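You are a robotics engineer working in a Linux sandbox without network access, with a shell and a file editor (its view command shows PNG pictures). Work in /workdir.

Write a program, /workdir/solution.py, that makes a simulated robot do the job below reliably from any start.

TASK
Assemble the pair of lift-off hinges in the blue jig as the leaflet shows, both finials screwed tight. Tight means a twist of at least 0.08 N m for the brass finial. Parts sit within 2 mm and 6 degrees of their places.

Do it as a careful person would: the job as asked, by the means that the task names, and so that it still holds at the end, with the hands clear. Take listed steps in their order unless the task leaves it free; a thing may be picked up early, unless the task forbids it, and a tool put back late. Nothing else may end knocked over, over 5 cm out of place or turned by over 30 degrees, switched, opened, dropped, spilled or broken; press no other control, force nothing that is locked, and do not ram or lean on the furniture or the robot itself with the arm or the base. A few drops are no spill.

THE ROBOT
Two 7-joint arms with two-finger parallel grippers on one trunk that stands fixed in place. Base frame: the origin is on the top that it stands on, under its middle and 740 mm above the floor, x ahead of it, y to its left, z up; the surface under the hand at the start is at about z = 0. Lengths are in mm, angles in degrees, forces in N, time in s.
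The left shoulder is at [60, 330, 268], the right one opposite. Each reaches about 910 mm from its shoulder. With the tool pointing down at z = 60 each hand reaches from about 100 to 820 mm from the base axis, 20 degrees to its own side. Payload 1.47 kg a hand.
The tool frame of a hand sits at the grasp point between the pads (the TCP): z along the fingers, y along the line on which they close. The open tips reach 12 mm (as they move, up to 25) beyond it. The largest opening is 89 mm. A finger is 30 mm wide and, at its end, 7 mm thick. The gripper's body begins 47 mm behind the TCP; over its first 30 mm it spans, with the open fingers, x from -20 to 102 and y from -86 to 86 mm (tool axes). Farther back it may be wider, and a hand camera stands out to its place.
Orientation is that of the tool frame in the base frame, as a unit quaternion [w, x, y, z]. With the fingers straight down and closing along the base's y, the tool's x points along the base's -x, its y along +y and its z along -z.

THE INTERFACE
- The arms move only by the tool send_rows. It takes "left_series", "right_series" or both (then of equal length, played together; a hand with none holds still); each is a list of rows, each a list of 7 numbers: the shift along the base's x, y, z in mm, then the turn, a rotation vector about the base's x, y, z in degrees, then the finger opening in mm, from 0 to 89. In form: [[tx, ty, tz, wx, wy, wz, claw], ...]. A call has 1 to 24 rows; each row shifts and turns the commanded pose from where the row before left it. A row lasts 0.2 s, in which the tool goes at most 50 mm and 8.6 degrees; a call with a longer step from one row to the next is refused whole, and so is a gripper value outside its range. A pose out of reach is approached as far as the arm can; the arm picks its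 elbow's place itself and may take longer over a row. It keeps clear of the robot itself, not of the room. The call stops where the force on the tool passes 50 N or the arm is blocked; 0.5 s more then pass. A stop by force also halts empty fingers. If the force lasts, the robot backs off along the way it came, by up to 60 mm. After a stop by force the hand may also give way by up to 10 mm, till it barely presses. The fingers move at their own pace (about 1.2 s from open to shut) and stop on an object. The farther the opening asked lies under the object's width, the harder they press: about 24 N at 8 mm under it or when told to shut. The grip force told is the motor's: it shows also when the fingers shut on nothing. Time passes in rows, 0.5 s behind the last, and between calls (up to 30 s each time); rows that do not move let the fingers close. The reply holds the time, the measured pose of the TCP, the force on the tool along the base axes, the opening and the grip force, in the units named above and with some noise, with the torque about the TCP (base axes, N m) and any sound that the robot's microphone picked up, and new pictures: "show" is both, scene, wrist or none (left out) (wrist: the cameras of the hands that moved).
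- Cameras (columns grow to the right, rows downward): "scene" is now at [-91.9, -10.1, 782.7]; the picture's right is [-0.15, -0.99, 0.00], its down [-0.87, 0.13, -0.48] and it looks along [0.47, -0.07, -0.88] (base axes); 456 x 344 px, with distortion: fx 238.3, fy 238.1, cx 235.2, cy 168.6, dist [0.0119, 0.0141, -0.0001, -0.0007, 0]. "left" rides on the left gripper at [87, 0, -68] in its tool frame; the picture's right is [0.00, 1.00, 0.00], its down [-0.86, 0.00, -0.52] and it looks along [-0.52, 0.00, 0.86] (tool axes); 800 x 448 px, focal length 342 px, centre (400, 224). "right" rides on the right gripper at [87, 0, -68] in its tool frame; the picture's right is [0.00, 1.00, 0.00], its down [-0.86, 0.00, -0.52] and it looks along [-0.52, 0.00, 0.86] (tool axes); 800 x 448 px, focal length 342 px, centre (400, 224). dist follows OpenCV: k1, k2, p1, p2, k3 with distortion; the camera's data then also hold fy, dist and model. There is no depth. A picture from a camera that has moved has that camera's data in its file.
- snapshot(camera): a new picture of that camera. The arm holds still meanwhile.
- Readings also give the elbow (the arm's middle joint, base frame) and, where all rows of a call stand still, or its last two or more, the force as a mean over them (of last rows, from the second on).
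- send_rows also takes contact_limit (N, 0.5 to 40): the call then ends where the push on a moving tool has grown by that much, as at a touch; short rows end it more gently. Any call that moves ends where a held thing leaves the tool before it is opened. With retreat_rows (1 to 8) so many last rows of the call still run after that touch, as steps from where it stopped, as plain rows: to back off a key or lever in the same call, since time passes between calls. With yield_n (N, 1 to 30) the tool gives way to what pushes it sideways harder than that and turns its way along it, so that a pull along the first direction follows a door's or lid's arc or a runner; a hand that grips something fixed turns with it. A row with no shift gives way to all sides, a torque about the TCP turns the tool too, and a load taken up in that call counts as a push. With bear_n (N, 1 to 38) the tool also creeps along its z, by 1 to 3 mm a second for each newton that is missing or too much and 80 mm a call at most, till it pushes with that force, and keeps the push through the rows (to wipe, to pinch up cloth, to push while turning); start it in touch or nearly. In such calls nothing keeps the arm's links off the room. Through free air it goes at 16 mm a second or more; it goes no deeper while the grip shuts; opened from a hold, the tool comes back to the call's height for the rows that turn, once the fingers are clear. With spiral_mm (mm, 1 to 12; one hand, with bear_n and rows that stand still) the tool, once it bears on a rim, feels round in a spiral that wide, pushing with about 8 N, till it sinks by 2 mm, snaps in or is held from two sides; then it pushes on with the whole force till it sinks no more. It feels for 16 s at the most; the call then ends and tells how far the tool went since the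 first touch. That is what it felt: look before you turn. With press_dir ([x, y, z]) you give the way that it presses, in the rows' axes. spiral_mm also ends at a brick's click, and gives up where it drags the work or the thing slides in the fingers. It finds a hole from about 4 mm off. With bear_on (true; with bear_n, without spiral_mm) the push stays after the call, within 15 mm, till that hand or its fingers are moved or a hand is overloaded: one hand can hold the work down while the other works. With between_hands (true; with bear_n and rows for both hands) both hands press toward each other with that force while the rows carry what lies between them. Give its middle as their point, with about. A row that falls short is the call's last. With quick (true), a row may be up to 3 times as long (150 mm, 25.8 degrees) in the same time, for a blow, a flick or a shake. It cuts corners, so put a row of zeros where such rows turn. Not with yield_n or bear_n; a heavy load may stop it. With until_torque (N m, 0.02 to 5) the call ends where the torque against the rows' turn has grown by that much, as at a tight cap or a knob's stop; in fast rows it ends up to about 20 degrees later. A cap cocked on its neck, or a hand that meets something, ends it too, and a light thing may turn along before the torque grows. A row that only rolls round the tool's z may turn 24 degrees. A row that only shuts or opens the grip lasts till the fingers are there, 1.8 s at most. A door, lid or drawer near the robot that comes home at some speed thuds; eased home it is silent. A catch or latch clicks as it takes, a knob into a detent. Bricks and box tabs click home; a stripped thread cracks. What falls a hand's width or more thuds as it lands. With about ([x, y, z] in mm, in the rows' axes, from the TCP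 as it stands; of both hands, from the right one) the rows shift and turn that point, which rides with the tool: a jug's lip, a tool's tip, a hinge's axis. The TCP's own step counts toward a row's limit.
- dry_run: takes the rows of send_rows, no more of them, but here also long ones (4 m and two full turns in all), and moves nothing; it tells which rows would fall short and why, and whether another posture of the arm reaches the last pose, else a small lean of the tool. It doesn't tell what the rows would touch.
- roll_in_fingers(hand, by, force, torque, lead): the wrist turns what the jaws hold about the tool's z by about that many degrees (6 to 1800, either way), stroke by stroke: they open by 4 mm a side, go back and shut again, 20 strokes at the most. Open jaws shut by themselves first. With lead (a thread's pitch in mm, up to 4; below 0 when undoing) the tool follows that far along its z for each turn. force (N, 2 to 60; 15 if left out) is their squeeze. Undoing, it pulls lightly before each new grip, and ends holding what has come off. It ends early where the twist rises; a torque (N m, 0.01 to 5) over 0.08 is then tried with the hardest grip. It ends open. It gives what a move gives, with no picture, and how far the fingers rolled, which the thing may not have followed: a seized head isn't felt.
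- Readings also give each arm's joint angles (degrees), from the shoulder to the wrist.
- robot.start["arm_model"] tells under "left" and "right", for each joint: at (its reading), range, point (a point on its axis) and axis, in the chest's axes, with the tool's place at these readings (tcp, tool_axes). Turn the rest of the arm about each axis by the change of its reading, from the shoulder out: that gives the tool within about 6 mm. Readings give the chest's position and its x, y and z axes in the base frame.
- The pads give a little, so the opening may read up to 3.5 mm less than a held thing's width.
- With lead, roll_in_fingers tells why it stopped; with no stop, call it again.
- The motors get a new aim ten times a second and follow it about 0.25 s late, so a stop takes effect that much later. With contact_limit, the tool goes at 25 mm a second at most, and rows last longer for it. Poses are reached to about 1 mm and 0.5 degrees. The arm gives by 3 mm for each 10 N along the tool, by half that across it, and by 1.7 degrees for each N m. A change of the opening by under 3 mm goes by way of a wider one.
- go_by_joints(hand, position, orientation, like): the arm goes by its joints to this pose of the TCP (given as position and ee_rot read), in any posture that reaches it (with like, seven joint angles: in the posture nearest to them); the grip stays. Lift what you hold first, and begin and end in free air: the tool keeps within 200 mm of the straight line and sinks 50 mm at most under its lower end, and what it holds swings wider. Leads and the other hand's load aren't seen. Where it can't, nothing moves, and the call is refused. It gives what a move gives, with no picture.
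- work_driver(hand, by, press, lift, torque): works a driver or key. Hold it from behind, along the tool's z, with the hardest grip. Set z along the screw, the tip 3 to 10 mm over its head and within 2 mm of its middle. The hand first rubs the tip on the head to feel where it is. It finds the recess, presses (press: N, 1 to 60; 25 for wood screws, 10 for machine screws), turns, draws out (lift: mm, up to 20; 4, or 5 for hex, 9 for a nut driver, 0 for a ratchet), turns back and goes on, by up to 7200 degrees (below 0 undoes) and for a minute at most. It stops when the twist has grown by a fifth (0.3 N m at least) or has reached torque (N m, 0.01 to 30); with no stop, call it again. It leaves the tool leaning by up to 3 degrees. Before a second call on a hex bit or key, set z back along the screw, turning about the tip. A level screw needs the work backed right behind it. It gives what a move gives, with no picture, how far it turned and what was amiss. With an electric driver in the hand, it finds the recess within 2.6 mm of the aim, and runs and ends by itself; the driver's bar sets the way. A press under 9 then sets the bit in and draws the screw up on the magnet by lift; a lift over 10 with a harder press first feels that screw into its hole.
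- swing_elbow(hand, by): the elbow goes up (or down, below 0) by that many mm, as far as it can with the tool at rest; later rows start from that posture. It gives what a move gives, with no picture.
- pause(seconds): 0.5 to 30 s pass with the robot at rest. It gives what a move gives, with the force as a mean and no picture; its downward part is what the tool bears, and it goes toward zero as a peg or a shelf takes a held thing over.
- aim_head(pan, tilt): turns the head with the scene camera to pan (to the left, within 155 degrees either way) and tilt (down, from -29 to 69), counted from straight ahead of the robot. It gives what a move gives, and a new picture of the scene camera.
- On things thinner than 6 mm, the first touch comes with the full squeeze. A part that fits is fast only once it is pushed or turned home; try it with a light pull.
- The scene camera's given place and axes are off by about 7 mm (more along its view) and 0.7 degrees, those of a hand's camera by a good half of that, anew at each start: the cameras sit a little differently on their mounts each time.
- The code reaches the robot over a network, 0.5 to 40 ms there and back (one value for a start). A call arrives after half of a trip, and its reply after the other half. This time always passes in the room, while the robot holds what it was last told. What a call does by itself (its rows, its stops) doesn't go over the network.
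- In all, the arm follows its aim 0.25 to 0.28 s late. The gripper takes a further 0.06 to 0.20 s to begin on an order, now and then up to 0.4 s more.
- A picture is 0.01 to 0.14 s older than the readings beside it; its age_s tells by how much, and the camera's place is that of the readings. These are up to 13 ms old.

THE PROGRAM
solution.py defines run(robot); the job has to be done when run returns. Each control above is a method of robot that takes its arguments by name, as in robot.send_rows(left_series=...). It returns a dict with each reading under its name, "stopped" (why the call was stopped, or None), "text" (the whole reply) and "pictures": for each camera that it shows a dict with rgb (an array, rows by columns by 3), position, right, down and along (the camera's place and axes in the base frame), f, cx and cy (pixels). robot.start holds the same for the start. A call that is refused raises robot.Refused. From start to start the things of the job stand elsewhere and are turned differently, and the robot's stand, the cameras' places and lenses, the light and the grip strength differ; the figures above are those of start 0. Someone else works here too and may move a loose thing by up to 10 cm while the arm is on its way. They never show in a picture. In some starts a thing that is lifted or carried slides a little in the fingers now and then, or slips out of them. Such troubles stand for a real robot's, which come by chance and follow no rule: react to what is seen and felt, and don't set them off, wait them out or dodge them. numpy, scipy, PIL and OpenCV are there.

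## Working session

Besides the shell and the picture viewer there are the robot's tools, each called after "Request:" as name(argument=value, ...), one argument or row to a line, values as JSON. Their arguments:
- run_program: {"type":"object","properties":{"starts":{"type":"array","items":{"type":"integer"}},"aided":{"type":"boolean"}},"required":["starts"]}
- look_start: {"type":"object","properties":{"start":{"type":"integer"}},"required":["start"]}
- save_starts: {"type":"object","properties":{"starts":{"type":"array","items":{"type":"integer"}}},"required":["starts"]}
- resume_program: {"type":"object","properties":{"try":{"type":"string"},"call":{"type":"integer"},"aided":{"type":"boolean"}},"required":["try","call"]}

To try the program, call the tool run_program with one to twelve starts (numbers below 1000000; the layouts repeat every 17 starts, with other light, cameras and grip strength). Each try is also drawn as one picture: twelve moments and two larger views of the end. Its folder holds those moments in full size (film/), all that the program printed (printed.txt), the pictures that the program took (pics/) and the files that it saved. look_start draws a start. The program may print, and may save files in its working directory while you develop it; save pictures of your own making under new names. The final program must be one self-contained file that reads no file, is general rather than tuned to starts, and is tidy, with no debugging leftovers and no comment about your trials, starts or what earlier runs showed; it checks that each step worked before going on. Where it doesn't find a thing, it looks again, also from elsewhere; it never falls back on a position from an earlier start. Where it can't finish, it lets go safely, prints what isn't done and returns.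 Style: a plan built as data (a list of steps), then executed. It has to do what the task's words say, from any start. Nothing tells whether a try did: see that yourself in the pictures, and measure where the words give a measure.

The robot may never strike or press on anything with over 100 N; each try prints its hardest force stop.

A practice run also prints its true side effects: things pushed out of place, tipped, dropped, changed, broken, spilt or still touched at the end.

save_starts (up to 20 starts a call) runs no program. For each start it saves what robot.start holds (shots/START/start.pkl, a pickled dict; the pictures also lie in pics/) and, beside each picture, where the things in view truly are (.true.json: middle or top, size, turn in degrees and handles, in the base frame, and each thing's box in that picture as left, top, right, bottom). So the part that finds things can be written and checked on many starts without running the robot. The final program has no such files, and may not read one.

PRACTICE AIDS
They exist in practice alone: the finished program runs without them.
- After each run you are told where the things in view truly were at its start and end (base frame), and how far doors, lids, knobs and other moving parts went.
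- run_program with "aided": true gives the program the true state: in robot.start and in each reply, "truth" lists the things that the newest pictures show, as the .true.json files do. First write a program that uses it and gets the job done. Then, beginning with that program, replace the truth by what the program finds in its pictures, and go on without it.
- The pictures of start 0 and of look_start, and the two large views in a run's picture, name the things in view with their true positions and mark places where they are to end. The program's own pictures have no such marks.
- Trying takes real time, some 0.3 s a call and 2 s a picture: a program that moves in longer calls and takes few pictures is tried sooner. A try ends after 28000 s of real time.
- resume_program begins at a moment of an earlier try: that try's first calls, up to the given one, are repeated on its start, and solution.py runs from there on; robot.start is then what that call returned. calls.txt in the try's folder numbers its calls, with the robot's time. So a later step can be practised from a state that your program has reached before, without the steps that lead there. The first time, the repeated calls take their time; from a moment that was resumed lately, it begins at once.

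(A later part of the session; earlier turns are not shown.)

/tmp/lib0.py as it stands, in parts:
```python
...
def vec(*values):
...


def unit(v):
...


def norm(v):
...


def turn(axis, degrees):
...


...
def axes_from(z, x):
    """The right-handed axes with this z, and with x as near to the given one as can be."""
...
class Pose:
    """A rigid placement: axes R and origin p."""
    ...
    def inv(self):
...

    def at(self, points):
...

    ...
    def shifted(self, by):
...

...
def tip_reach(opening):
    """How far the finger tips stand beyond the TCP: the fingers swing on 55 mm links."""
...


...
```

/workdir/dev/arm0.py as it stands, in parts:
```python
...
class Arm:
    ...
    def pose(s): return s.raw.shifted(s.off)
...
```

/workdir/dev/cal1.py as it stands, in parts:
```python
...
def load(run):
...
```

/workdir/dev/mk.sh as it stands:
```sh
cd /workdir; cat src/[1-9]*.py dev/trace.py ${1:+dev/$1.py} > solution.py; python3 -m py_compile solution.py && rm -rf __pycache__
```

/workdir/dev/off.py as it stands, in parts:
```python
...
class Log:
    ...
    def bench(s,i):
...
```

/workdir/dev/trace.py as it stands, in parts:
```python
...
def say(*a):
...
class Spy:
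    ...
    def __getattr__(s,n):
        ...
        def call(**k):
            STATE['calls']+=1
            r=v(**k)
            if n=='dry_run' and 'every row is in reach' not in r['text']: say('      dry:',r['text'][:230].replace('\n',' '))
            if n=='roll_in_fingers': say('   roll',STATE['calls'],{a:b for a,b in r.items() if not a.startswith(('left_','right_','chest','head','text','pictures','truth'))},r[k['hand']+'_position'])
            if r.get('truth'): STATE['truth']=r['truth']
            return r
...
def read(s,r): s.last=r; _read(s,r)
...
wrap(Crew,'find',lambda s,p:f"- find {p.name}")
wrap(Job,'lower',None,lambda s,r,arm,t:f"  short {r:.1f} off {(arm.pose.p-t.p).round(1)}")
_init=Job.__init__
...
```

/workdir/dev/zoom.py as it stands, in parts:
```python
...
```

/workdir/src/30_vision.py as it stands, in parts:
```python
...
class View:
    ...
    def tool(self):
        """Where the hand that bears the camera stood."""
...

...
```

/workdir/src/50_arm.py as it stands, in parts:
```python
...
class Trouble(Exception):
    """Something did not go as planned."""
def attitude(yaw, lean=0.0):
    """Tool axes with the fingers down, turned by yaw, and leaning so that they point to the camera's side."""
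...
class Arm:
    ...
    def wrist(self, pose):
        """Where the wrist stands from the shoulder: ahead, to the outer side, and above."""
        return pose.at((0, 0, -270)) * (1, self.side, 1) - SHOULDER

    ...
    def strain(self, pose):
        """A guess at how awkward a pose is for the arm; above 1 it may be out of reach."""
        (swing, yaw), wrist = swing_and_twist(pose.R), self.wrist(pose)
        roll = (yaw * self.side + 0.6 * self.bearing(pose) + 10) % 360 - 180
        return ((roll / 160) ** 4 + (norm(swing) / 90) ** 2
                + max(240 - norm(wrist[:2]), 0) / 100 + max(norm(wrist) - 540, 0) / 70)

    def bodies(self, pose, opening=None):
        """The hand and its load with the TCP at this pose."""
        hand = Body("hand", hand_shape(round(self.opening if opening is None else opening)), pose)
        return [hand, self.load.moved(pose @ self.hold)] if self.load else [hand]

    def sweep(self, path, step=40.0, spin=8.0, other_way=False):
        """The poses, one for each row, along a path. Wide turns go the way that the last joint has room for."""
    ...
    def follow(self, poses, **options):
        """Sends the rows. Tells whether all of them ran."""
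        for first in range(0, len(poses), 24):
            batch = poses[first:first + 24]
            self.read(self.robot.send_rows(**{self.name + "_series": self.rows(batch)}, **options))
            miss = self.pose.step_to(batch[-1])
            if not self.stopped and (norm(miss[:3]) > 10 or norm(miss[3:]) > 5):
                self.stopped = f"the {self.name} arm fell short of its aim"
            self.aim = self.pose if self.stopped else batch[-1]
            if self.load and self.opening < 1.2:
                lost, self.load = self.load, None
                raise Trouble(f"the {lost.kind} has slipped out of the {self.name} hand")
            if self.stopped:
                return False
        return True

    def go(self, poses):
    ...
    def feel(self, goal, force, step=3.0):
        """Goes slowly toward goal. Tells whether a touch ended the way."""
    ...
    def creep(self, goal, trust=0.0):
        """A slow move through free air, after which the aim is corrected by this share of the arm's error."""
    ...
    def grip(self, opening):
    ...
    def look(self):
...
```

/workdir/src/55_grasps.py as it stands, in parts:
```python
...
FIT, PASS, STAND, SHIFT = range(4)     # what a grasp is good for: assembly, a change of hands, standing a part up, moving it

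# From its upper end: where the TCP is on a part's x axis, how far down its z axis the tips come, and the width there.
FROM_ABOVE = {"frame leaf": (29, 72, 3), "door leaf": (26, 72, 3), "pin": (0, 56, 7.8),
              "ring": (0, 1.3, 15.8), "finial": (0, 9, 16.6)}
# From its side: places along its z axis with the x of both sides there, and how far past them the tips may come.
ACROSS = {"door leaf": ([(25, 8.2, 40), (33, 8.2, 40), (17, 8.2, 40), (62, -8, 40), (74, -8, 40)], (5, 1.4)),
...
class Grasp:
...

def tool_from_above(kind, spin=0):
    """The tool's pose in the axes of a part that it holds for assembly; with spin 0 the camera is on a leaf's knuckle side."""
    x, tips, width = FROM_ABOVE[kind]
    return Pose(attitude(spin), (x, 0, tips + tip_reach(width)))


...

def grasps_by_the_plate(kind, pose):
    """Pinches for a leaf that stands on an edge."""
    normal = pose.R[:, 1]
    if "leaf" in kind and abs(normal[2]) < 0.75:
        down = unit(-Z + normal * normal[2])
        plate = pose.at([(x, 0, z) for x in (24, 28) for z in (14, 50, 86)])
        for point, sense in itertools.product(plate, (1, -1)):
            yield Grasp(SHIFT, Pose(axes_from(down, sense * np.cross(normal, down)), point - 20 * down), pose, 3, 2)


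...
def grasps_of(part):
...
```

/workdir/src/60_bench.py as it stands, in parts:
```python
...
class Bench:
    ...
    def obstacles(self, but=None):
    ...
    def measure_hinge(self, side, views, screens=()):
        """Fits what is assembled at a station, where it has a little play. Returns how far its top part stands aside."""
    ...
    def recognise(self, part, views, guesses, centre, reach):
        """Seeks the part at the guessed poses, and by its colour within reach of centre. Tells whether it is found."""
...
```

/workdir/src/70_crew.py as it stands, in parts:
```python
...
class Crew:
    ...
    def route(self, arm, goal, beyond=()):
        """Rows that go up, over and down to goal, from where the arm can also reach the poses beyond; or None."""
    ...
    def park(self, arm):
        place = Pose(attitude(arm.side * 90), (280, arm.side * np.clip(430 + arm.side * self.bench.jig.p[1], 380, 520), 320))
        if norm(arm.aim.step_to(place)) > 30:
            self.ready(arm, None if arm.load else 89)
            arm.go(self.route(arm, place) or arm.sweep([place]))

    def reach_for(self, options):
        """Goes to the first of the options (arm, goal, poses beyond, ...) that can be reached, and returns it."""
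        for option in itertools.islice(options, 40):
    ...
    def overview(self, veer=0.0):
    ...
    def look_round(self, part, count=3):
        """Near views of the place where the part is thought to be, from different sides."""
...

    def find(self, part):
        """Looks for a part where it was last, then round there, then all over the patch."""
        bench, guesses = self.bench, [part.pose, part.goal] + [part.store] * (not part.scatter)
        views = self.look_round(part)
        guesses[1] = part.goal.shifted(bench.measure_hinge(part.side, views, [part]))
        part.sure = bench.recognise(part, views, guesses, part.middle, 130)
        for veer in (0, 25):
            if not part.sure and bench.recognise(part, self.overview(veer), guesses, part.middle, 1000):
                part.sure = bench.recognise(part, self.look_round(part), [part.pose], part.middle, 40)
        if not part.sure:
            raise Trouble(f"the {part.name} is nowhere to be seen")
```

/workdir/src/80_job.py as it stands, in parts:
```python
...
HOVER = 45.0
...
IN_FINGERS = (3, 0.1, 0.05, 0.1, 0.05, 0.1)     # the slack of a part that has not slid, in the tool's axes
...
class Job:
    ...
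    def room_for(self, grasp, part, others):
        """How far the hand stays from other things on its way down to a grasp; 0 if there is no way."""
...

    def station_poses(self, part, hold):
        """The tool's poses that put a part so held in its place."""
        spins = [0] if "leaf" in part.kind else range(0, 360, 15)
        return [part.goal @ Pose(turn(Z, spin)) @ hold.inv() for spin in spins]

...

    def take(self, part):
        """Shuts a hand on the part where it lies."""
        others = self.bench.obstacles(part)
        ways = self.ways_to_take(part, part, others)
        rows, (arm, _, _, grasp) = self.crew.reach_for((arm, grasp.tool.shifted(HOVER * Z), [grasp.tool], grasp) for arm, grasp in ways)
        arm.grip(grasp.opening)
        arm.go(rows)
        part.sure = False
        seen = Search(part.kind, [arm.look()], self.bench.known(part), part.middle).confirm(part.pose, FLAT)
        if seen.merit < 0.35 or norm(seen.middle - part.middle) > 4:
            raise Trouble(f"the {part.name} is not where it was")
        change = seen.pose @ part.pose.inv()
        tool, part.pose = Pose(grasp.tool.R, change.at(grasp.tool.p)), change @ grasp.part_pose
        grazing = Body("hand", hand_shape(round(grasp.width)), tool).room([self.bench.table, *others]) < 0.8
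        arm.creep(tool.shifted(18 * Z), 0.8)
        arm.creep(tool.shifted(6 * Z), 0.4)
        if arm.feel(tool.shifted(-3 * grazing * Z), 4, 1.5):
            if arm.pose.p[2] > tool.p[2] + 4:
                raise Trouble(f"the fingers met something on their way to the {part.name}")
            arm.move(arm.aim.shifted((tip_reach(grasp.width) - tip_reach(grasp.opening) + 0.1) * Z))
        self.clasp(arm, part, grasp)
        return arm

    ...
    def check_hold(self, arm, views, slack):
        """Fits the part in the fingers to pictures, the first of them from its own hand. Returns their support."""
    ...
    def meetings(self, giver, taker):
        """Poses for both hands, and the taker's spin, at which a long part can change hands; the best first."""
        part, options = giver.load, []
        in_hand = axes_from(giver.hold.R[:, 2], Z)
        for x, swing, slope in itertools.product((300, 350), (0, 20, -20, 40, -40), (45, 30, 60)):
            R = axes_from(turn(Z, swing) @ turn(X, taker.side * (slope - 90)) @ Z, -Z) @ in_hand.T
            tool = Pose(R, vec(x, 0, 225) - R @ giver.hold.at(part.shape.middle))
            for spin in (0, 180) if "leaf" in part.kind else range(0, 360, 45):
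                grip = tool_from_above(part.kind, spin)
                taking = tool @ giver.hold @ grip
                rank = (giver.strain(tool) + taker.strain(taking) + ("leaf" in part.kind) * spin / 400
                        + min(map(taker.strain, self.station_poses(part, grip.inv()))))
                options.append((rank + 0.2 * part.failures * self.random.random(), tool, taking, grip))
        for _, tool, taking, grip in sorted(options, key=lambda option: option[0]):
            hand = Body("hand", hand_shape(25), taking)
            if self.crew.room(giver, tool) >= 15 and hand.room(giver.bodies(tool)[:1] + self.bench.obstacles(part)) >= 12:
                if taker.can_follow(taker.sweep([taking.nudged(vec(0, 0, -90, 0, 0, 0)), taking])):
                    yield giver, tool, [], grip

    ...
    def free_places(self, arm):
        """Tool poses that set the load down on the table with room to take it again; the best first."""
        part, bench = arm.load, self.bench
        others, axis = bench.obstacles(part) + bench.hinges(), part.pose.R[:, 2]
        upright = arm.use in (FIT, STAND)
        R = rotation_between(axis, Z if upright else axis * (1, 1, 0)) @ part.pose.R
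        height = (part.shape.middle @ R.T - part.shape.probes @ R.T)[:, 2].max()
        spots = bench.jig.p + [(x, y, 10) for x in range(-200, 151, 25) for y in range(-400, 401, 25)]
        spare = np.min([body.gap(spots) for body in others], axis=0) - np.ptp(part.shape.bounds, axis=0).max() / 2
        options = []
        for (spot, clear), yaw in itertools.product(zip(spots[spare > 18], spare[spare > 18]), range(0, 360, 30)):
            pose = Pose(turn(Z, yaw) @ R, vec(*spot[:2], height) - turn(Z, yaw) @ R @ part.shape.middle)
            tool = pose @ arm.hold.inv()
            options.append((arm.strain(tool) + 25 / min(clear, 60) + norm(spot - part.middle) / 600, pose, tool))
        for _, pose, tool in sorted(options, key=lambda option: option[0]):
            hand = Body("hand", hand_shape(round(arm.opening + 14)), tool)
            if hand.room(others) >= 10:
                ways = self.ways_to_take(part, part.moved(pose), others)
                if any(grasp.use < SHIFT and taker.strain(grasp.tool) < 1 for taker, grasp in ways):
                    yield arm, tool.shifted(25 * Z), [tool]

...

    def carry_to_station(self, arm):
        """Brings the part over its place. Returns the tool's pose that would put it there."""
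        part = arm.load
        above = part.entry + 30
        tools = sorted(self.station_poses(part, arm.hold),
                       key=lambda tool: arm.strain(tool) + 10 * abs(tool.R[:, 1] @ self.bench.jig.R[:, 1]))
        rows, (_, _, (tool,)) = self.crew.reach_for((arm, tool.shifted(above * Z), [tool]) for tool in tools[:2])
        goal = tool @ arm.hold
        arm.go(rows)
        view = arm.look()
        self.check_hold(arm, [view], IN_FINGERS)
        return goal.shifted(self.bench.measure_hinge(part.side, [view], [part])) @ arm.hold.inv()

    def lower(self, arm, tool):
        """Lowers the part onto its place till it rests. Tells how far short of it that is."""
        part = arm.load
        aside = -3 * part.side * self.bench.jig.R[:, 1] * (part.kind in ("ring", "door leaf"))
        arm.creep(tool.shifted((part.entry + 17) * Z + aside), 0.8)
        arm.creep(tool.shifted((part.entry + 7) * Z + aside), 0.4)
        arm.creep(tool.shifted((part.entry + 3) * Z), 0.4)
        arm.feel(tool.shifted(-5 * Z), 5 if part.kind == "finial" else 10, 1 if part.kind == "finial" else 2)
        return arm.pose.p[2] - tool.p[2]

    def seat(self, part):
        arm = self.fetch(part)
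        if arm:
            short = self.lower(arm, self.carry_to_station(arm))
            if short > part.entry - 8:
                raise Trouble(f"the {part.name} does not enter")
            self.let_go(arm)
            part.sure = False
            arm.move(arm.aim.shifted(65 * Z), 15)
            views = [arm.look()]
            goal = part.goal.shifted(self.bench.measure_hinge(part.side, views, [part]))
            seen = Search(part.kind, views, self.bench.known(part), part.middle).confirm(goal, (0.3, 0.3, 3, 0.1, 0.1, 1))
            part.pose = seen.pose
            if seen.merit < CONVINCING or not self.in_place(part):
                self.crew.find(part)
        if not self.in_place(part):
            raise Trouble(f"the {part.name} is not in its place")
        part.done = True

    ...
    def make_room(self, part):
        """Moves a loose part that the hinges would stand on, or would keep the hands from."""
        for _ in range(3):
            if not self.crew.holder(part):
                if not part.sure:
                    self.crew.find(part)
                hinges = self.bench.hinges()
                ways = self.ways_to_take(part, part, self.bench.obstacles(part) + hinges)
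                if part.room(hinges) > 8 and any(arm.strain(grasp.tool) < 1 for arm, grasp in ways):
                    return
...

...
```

```bash
cd /workdir; cat runs/020_start0/trace.txt | cut -c1-200 | grep -v view; ls runs/020_start0/pics runs/020_start0/film; sed -n '200,210p;244,250p' runs/019_start0/calls.txt; head -5 runs/020_start0/calls.txt; python3 dev/zoom.py /tmp/m.png 1 $(ls runs/020_start0/pics/*right.png | sed -n '1p;3p;9p') runs/019_start0/pics/200_left.png
```

```text
   c2 r t340.0 n1 p[ 401.7 -469.    27.2] y157 l0 e[-0.2  0.1 -0.9] F[-0.5, -0.7, -0.9] w31.3 j7 -12 el526 20  
[([277.0, 282.0, 7.0], 66.0, 85, [-6.0, 21.0]), ([373.0, -472.0, 7.0], -67.0, 90, [-4.0, 19.0])] 23.8
   c4 r t340.8 n1 p[ 401.4 -468.9   29.9] y157 l1 e[-0.5  0.2 -1.2] F[-0.9, 0.3, -0.7] w31.3 j7 -12 el530 20  
[([277.0, 282.0, 7.0], 66.0, 85, [-6.0, 21.0]), ([373.0, -472.0, 10.0], -67.0, 90, [-2.0, 22.0])] 23.9
   c6 r t341.5 n1 p[ 401.5 -468.2   32.9] y157 l1 e[-0.4  0.9 -1.2] F[0.5, 0.0, -0.5] w31.3 j7 -13 el530 20  
[([277.0, 282.0, 7.0], 66.0, 85, [-6.0, 21.0]), ([373.0, -471.0, 13.0], -67.0, 90, [1.0, 25.0])] 23.4
   c8 r t342.3 n1 p[ 401.6 -469.4   36.7] y157 l1 e[-0.3 -0.3 -0.4] F[0.0, -0.9, -0.8] w31.3 j7 -13 el529 20  
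[([277.0, 282.0, 7.0], 66.0, 85, [-6.0, 21.0]), ([373.0, -472.0, 17.0], -67.0, 90, [5.0, 29.0])] 24.2
   c10 r t343.1 n1 p[ 401.6 -468.7   39.2] y157 l1 e[-0.3  0.4 -0.9] F[-0.3, -0.9, -0.9] w31.3 j7 -14 el533 20  
[([277.0, 282.0, 7.0], 66.0, 85, [-6.0, 21.0]), ([373.0, -471.0, 20.0], -67.0, 90, [8.0, 31.0])] 23.8
   c12 r t343.8 n1 p[ 402.  -468.4   42.1] y157 l1 e[ 0.1  0.7 -1. ] F[0.2, 0.6, -1.1] w31.3 j7 -14 el532 20  
[([277.0, 282.0, 7.0], 66.0, 85, [-6.0, 21.0]), ([373.0, -471.0, 22.0], -67.0, 90, [11.0, 34.0])] 23.9
   c14 r t344.6 n1 p[ 401.6 -469.7   45.2] y157 l1 e[-0.3 -0.6 -0.9] F[0.6, -0.9, -1.6] w31.3 j7 -14 el533 20  
[([277.0, 282.0, 7.0], 66.0, 85, [-6.0, 21.0]), ([373.0, -472.0, 25.0], -67.0, 90, [14.0, 37.0])] 23.8
   c16 r t345.5 n1 p[ 401.6 -469.7   49.4] y157 l1 e[-0.3 -0.6  0.3] F[-0.7, -0.5, -0.9] w31.3 j7 -15 el532 20  
[([277.0, 282.0, 7.0], 66.0, 85, [-6.0, 21.0]), ([373.0, -472.0, 29.0], -67.0, 90, [17.0, 41.0])] 24.2
runs/020_start0/film:
00_0s.png
01_19s.png
02_42s.png
03_83s.png
04_100s.png
05_121s.png
06_152s.png
07_182s.png
08_215s.png
09_255s.png
10_300s.png
11_345s.png

runs/020_start0/pics:
282_right.json
282_right.png
284_right.json
284_right.png
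286_right.json
286_right.png
288_right.json
288_right.png
290_right.json
290_right.png
292_right.json
292_right.png
294_right.json
294_right.png
296_right.json
296_right.png
298_right.json
298_right.png
200 279.9 s snapshot
201 282.1 s send_rows
202 283.0 s send_rows
203 284.3 s send_rows
204 285.6 s send_rows
205 287.6 s send_rows
206 287.6 s dry_run
207 287.7 s dry_run
208 292.2 s send_rows
209 293.9 s send_rows
210 294.0 s dry_run
244 337.4 s send_rows
245 340.4 s send_rows
246 341.1 s send_rows
247 342.5 s send_rows
248 344.4 s send_rows
249 345.1 s send_rows
250 346.4 s send_rows
1 0.1 s dry_run
2 3.4 s send_rows
3 4.1 s send_rows
4 4.1 s dry_run
5 7.5 s send_rows[ WARN:0@0.034] global loadsave.cpp:275 findDecoder imread_('runs/019_start0/pics/200_left.png'): can't open/read file: check file path/integrity
Traceback (most recent call last):
  File "/workdir/dev/zoom.py", line 11, in <module>
    ims.append(cv2.resize(im,None,fx=sc,fy=sc,interpolation=cv2.INTER_CUBIC if sc>=1 else cv2.INTER_AREA))
               ~~~~~~~~~~^^^^^^^^^^^^^^^^^^^^^^^^^^^^^^^^^^^^^^^^^^^^^^^^^^^^^^^^^^^^^^^^^^^^^^^^^^^^^^^^
cv2.error: OpenCV(4.12.0) /io/opencv/modules/imgproc/src/resize.cpp:4208: error: (-215:Assertion failed) !ssize.empty() in function 'resize'
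```

View /tmp/m.png

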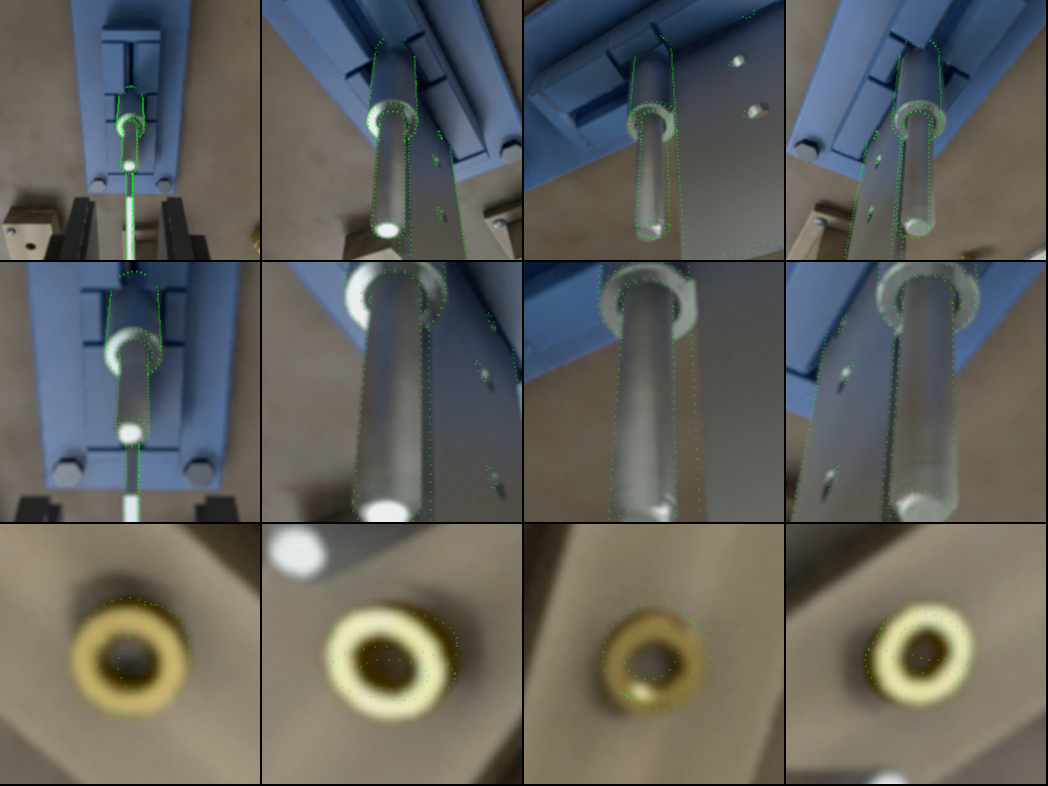

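```bash
cd /workdir; cat > dev/ed.py <<'E'
def sub(p,a,b):
    p='/workdir/'+p; s=open(p).read(); assert s.count(a)==1,(p,a,s.count(a)); open(p,'w').write(s.replace(a,b))
def between(p,a,b,new):
    p='/workdir/'+p; s=open(p).read(); assert s.count(a)==1,(p,a,s.count(a)); i=s.index(a); j=s.index(b,i+1) if b else len(s); open(p,'w').write(s[:i]+new+s[j:])
E
python3 - <<'E'
import sys; sys.path.insert(0,'/workdir/dev'); sys.dont_write_bytecode=True
from ed import *
sub('src/50_arm.py','pose.at((0, 0, -270))','pose.at((0, 0, -247))')
between('src/50_arm.py','        return ((roll / 160)','    def bodies','''        span = norm(wrist - 76 * unit(wrist * (1, 1, 0)))
        return ((roll / 160) ** 4 + (norm(swing) / 90) ** 2 + max(200 - norm(wrist[:2]), 0) / 100
                + max(150 - span, 0) / 40 + max(span - 500, 0) / 70)

''')
between('src/50_arm.py','            if self.load and self.opening < 1.2:','            if self.stopped:\n                return False','''            if self.load and (self.opening < 1.2 or "left the tool" in (self.stopped or "")):
                lost, self.load = self.load, None
                self.grip(30)
                raise Trouble(f"the {lost.name} has slipped out of the {self.name} hand")
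''')
between('src/55_grasps.py','# From its upper end','# From its side','''# From its upper end: where the fingers are on a part's x axis, how far down its z axis the tips come, the width there,
# and how much of that depth may be given up to a lean of the hand.
FROM_ABOVE = {"frame leaf": (29, 72, 3, 0), "door leaf": (26, 72, 3, 0), "pin": (0, 55, 7.8, 4),
              "ring": (0, 1.1, 15.8, 1.8), "finial": (0, 9, 16.6, 3)}
''')
between('src/55_grasps.py','def tool_from_above','def grasps_by_the_plate','''def tool_from_above(kind, spin=0, lean=0):
    """The tool's pose in the axes of a part that it holds for assembly; with spin 0 the camera is on a leaf's knuckle side."""
    x, tips, width, spare = FROM_ABOVE[kind]
    R = attitude(spin, lean)
    rising = R[:, 0] * np.sign(lean)
    corner = vec(x, 0, tips) - rising * (1, 1, 0) * min(15, spare / max(rising[2], 1e-6))
    return Pose(R, corner + 15 * rising - tip_reach(width) * R[:, 2])


def grasps_from_above(kind, pose):
    width = FROM_ABOVE[kind][2]
    if pose.R[2, 2] < 0.5:
        return
    if "leaf" in kind:
        yield from (Grasp(FIT, pose @ tool_from_above(kind, spin), pose, width, spin / 180) for spin in (0, 180))
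        return
    for spin, lean in itertools.product(range(0, 360, 15), (0, 12, -12, 22, -22)):
        spun = Pose(axes_from(pose.R[:, 2], X) @ turn(Z, spin), pose.p)
        use = STAND if kind == "finial" and lean else FIT
        yield Grasp(use, spun @ tool_from_above(kind, 0, lean), spun, width, abs(lean) / 40)


''')
sub('src/70_crew.py','''            arm.go(self.route(arm, place) or arm.sweep([place]))
''','''            arm.go(self.route(arm, place) or arm.sweep([place]))
            if arm.elbow[2] < 420:
                arm.read(self.robot.swing_elbow(hand=arm.name, by=480 - arm.elbow[2]))
''')
between('src/70_crew.py','    def find(self, part):',None,'''    def find(self, part):
        """Looks for a part where it was last, then round there, then all over the patch."""
        part.sure = self.find_near(part, 130)
        for veer in (0, 25):
            if not part.sure and self.bench.recognise(part, self.overview(veer), [], part.middle, 1000):
                part.sure = self.find_near(part, 40)
        if not part.sure:
            raise Trouble(f"the {part.name} is nowhere to be seen")

    def find_near(self, part, reach):
        views, guesses = self.look_round(part), [part.pose]
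        if norm((part.pose.p - part.goal.p)[:2]) < 30:
            guesses.append(part.goal.shifted(self.bench.measure_hinge(part.side, views, [part])))
        if norm((part.pose.p - part.store.p)[:2]) < 30 and not part.scatter:
            guesses.append(part.store)
        return self.bench.recognise(part, views, guesses, part.middle, reach)
''')
between('src/80_job.py','    def station_poses','    def take(','''    def station_poses(self, arm, part, hold):
        """The tool's poses that put a part so held in its place, with the fingers astride the plates; the best first."""
        tools = [part.goal @ Pose(turn(Z, spin)) @ hold.inv() for spin in ((0,) if "leaf" in part.kind else (90, 270))]
        return sorted(tools, key=arm.strain)

    def ways_to_take(self, part, body, others):
        """The ranks, arms and grasps for a part that lies like body; the best first."""
        ways = []
        for grasp in grasps_of(body):
            ranks = [(3 * grasp.use + grasp.cost + arm.strain(grasp.tool) + norm(arm.wrist(grasp.tool)) / 500, arm)
                     for arm in self.crew.arms]
            ways += [(rank + (grasp.use == FIT and arm.strain(self.station_poses(arm, part, grasp.hold)[0])), arm, grasp)
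                     for rank, arm in ranks]
        rooms = ((way, self.room_for(way[2], body, others)) for way in sorted(ways, key=lambda way: way[0]))
        ways = [(rank + 4 / room + 0.4 * part.failures * self.random.random(), arm, grasp)
                for (rank, arm, grasp), room in itertools.islice((pair for pair in rooms if pair[1]), 40)]
        return sorted(ways, key=lambda way: way[0])

''')
sub('src/80_job.py','''self.crew.reach_for((arm, grasp.tool.shifted(HOVER * Z), [grasp.tool], grasp) for arm, grasp in ways)''','''self.crew.reach_for((arm, grasp.tool.shifted(HOVER * Z), [grasp.tool], grasp) for _, arm, grasp in ways)''')
sub('src/80_job.py','''min(map(taker.strain, self.station_poses(part, grip.inv()))))''','''taker.strain(self.station_poses(taker, part, grip.inv())[0]))''')
sub('src/80_job.py','''for taker, grasp in ways):''','''for _, taker, grasp in ways):''')
between('src/80_job.py','    def carry_to_station','    def seat(','''    def carry_to_station(self, arm):
        """Brings the part over its place. Returns the tool's pose that would put it there, and how far aside the hinge is."""
        part, others = arm.load, self.bench.obstacles(arm.load)
        tools = [tool for tool in self.station_poses(arm, part, arm.hold) if arm.bodies(tool.shifted(Z))[0].room(others) > 0.5]
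        rows, (_, _, (tool,)) = self.crew.reach_for((arm, tool.shifted((part.entry + 30) * Z), [tool]) for tool in tools)
        goal = tool @ arm.hold
        arm.go(rows)
        views = [arm.look()]
        self.check_hold(arm, views, IN_FINGERS)
        return goal @ arm.hold.inv(), self.bench.measure_hinge(part.side, views, [part])

    def lower(self, arm, tool, aside):
        """Lowers the part onto its place till it rests. Tells how far short of it that is."""
        part, entering = arm.load, tool.shifted(aside + arm.load.entry * Z)
        past_plate = -3 * part.side * self.bench.jig.R[:, 1] * (part.kind in ("ring", "door leaf"))
        arm.creep(entering.shifted(17 * Z + past_plate), 0.8)
        arm.creep(entering.shifted(7 * Z + past_plate), 0.4)
        arm.creep(entering.shifted(3 * Z), 0.4)
        if part.kind == "finial":
            arm.feel(entering.shifted(-8 * Z), 5, 1)
        elif not arm.feel(entering.shifted(-8 * Z), 10, 2):
            arm.feel(tool.shifted(-0.5 * Z), 10, 3)
        return arm.pose.p[2] - tool.p[2]

''')
s=open('/workdir/src/80_job.py').read().replace('self.lower(arm, self.carry_to_station(arm))','self.lower(arm, *self.carry_to_station(arm))').replace('short > part.entry - 8','short > part.entry - 6'); open('/workdir/src/80_job.py','w').write(s)
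between('src/80_job.py','                ways = self.ways_to_take(part, part, self.bench.obstacles(part) + hinges)','                    return\n','''                now, later = (min((way[0] for way in self.ways_to_take(part, part, self.bench.obstacles(part) + more)), default=99)
                              for more in ([], hinges))
                if part.room(hinges) > 8 and later < now + 0.7:
''')
sub('dev/trace.py','lambda s,r,arm,t:f"  short','lambda s,r,arm,t,a:f"  short')
sub('dev/trace.py',"say('      dry:',r['text'][:230].replace('\\n',' '))","say('      dry:',r['text'].replace(' hand would fall short','').replace(' (1 is at the shoulder)','').split('(',1)[-1][:110].replace('\\n',' '))")
E
sh dev/mk.sh; cat > dev/tr.sh <<'E'
# tr.sh run [from-pattern] : the trace without the plain moves
sed -n "/${2:-===}/,/${3:-NEVERMATCH}/p" /workdir/runs/$1/trace.txt | grep -v "view [0-9]*$" | grep -v "^   c[0-9]* [lr] t.* el[0-9]* \(7\|20\)\? *$" | grep -v "hold before" | uniq | cut -c1-${W:-200}
E
```

```text
(no output)
```

Request:
run_program(
  starts=[0,1,2,3],
  aided=true,
)

```text
start 0: the program ran to its end; ended at 145 s after 116 calls; force stops 0; side effects: lift frame is still touched; picture: runs/021_start0/film.png
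truly, at the start (base frame, mm): frame leaf middle [350.0, 169.0, 58.0], turned 90.0 degrees; steel pivot pin middle [245.0, 125.0, 46.0], turned -90.0 degrees; door leaf middle [271.0, 269.0, 7.0], turned 69.0 degrees; frame leaf middle [350.0, -309.0, 58.0], turned -90.0 degrees; steel pivot pin middle [245.0, -265.0, 46.0], turned -90.0 degrees; door leaf middle [373.0, -471.0, 5.0], turned -67.0 degrees; brass finial middle [408.0, 295.0, 13.0], turned -129.0 degrees; brass finial middle [446.0, -269.0, 13.0], turned 63.0 degrees; leaflet middle [590.0, -154.0, 133.0], turned -95.0 degrees
truly, at the end (base frame, mm): frame leaf middle [281.0, 375.0, 268.0], turned 90.0 degrees; steel pivot pin middle [245.0, 125.0, 46.0], turned -90.0 degrees; brass bearing ring middle [237.0, 155.0, 27.0], turned -97.0 degrees; door leaf middle [271.0, 269.0, 7.0], turned 69.0 degrees; frame leaf middle [350.0, -309.0, 58.0], turned -90.0 degrees; steel pivot pin middle [245.0, -265.0, 46.0], turned -90.0 degrees; door leaf middle [373.0, -471.0, 5.0], turned -67.0 degrees; brass finial middle [408.0, 295.0, 13.0], turned -129.0 degrees; brass finial middle [446.0, -269.0, 13.0], turned 63.0 degrees; grooved roller middle [310.0, 460.0, 9.0], turned -90.0 degrees; grooved roller middle [242.0, 495.0, 9.0], turned -90.0 degrees; grooved roller middle [310.0, 530.0, 9.0], turned -90.0 degrees; black bridge plate middle [400.0, 520.0, 21.0], turned -90.0 degrees; grooved roller middle [242.0, 565.0, 9.0], turned -90.0 degrees; grooved roller middle [310.0, 600.0, 9.0], turned -90.0 degrees; guide pillar middle [185.0, -770.0, 54.0], turned -90.0 degrees
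[c64] seat: the left frame leaf does not enter
[c71] seat: the left frame leaf does not enter
[c78] seat: the left frame leaf does not enter
[c85] seat: the left frame leaf does not enter
[c92] seat: the left frame leaf does not enter
[c99] seat: the left frame leaf does not enter
[c106] seat: the left frame leaf does not enter
[c113] seat: the left frame leaf does not enter
[c113] Not done: seat frame leaf 1
calls 116 pictures 22 real 175 cpu 33

start 1: the program ran to its end; ended at 805 s after 424 calls; force stops 0; side effects: none; picture: runs/021_start1/film.png
truly, at the start (base frame, mm): frame leaf middle [300.0, 219.0, 58.0], turned 90.0 degrees; door leaf middle [368.0, 160.0, 5.0], turned 28.0 degrees; frame leaf middle [300.0, -259.0, 58.0], turned -90.0 degrees; door leaf middle [364.0, -393.0, 8.0], turned 58.0 degrees; brass finial middle [259.0, 332.0, 8.0], turned -92.0 degrees; brass finial middle [385.0, -366.0, 13.0], turned -16.0 degrees; leaflet middle [545.0, -12.0, 133.0], turned -85.0 degrees; grooved roller middle [260.0, 510.0, 9.0], turned -90.0 degrees; black bridge plate middle [350.0, 570.0, 21.0], turned -90.0 degrees; grooved roller middle [260.0, 580.0, 9.0], turned -90.0 degrees
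truly, at the end (base frame, mm): frame leaf middle [280.0, 67.0, 60.0], turned 90.0 degrees; brass bearing ring middle [280.0, 46.0, 60.0], turned 27.0 degrees; door leaf middle [280.0, 31.0, 60.0], turned -89.0 degrees; frame leaf middle [280.0, -107.0, 60.0], turned -90.0 degrees; brass bearing ring middle [280.0, -87.0, 60.0], turned -71.0 degrees; door leaf middle [280.0, -71.0, 60.0], turned 91.0 degrees; brass finial middle [280.0, 47.0, 118.0], turned 50.0 degrees; brass finial middle [280.0, -87.0, 118.0], turned -104.0 degrees; grooved roller middle [260.0, 510.0, 9.0], turned -90.0 degrees; black bridge plate middle [350.0, 570.0, 21.0], turned -90.0 degrees; grooved roller middle [260.0, 580.0, 9.0], turned -90.0 degrees; grooved roller middle [192.0, 615.0, 9.0], turned -90.0 degrees; grooved roller middle [260.0, 650.0, 9.0], turned -90.0 degrees; guide pillar middle [135.0, -720.0, 54.0], turned -90.0 degrees; hole punch middle [85.0, -720.0, 29.0], turned -90.0 degrees; guide pillar middle [135.0, -780.0, 54.0], turned -90.0 degrees
calls 424 pictures 71 real 666 cpu 94

start 2: the program ran to its end; ended at 1027 s after 538 calls; force stops 0; side effects: none; picture: runs/021_start2/film.png
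truly, at the start (base frame, mm): frame leaf middle [350.0, 169.0, 58.0], turned 90.0 degrees; door leaf middle [118.0, 60.0, 5.0], turned -179.0 degrees; frame leaf middle [350.0, -309.0, 58.0], turned -90.0 degrees; door leaf middle [224.0, -432.0, 5.0], turned -68.0 degrees; brass finial middle [350.0, 316.0, 8.0], turned 179.0 degrees; brass finial middle [322.0, -76.0, 21.0], turned 141.0 degrees; leaflet middle [580.0, -103.0, 133.0], turned -97.0 degrees; grooved roller middle [310.0, 460.0, 9.0], turned -90.0 degrees
truly, at the end (base frame, mm): frame leaf middle [330.0, 17.0, 60.0], turned 90.0 degrees; brass bearing ring middle [330.0, -4.0, 60.0], turned 149.0 degrees; door leaf middle [330.0, -20.0, 60.0], turned -89.0 degrees; frame leaf middle [330.0, -157.0, 60.0], turned -90.0 degrees; door leaf middle [330.0, -121.0, 60.0], turned 91.0 degrees; brass finial middle [330.0, -4.0, 118.0], turned -55.0 degrees; brass finial middle [331.0, -137.0, 118.0], turned -44.0 degrees; grooved roller middle [310.0, 460.0, 9.0], turned -90.0 degrees; grooved roller middle [242.0, 495.0, 9.0], turned -90.0 degrees; grooved roller middle [310.0, 530.0, 9.0], turned -90.0 degrees; black bridge plate middle [400.0, 520.0, 21.0], turned -90.0 degrees; grooved roller middle [242.0, 565.0, 9.0], turned -90.0 degrees; grooved roller middle [310.0, 600.0, 9.0], turned -90.0 degrees; guide pillar middle [185.0, -770.0, 54.0], turned -90.0 degrees; hole punch middle [135.0, -770.0, 29.0], turned -90.0 degrees; guide pillar middle [185.0, -830.0, 54.0], turned -90.0 degrees
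[c433] screw: the left finial cannot be taken as assembly needs it
calls 538 pictures 87 real 881 cpu 148

start 3: the program ran to its end; ended at 1003 s after 868 calls; force stops 0; side effects: none; picture: runs/021_start3/film.png
truly, at the start (base frame, mm): frame leaf middle [300.0, 169.0, 58.0], turned 90.0 degrees; door leaf middle [305.0, 72.0, 18.0], turned 102.0 degrees; frame leaf middle [300.0, -309.0, 58.0], turned -90.0 degrees; door leaf middle [356.0, -178.0, 8.0], turned -120.0 degrees; brass finial middle [358.0, -55.0, 13.0], turned -140.0 degrees; brass finial middle [381.0, -281.0, 13.0], turned 69.0 degrees; leaflet middle [536.0, -124.0, 133.0], turned -86.0 degrees
truly, at the end (base frame, mm): frame leaf middle [280.0, 17.0, 60.0], turned 90.0 degrees; door leaf middle [280.0, -21.0, 77.0], turned -90.0 degrees; frame leaf middle [280.0, -156.0, 60.0], turned -89.0 degrees; door leaf middle [356.0, -178.0, 8.0], turned -120.0 degrees; brass finial middle [358.0, -55.0, 13.0], turned -140.0 degrees; grooved roller middle [260.0, 460.0, 9.0], turned -90.0 degrees; black bridge plate middle [350.0, 520.0, 21.0], turned -90.0 degrees; grooved roller middle [260.0, 530.0, 9.0], turned -90.0 degrees; grooved roller middle [260.0, 600.0, 9.0], turned -90.0 degrees; guide pillar middle [135.0, -770.0, 54.0], turned -90.0 degrees; hole punch middle [85.0, -770.0, 29.0], turned -90.0 degrees; guide pillar middle [135.0, -830.0, 54.0], turned -90.0 degrees
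[c201] seat: the left door leaf has slipped out of the left hand
[c374] seat: the left door leaf is nowhere to be seen
[c464] seat: the left door leaf is nowhere to be seen
[c554] seat: the left door leaf is nowhere to be seen
[c632] seat: the right arm fell short of its aim
[c688] seat: the left arm fell short of its aim
[c776] seat: the left door leaf is nowhere to be seen
[c866] seat: the left door leaf is nowhere to be seen
[c866] Not done: seat door leaf 1
calls 868 pictures 221 real 771 cpu 98
```

```bash
cd /workdir; ls; ls src dev; wc -l src/*.py; ls runs | tail -20
```

```text
dev
pics
runs
shots
solution.py
src
start0
dev:
arm0.py
base.py
cal1.py
common.py
crop.py
d1.py
d2.py
dims.py
e1.py
e10.py
e11.py
e12.py
e13.py
e2.py
e3.py
e4.py
e5.py
e6.py
e7.py
e8.py
e9.py
ed.py
mk.sh
off.py
p1.py
p2.py
rect.py
s1.py
sfm.py
tr.sh
trace.py
x1.py
zoom.py

src:
10_geometry.py
20_shapes.py
30_vision.py
40_search.py
50_arm.py
55_grasps.py
60_bench.py
70_crew.py
80_job.py
  228 src/10_geometry.py
  107 src/20_shapes.py
  214 src/30_vision.py
  111 src/40_search.py
  133 src/50_arm.py
  104 src/55_grasps.py
  133 src/60_bench.py
  133 src/70_crew.py
  339 src/80_job.py
 1502 total
017_start0
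017_start1
017_start10
017_start11
017_start2
017_start3
017_start4
017_start5
017_start6
017_start7
017_start8
017_start9
018_start0
019_start0
019_start1
020_start0
021_start0
021_start1
021_start2
021_start3
```

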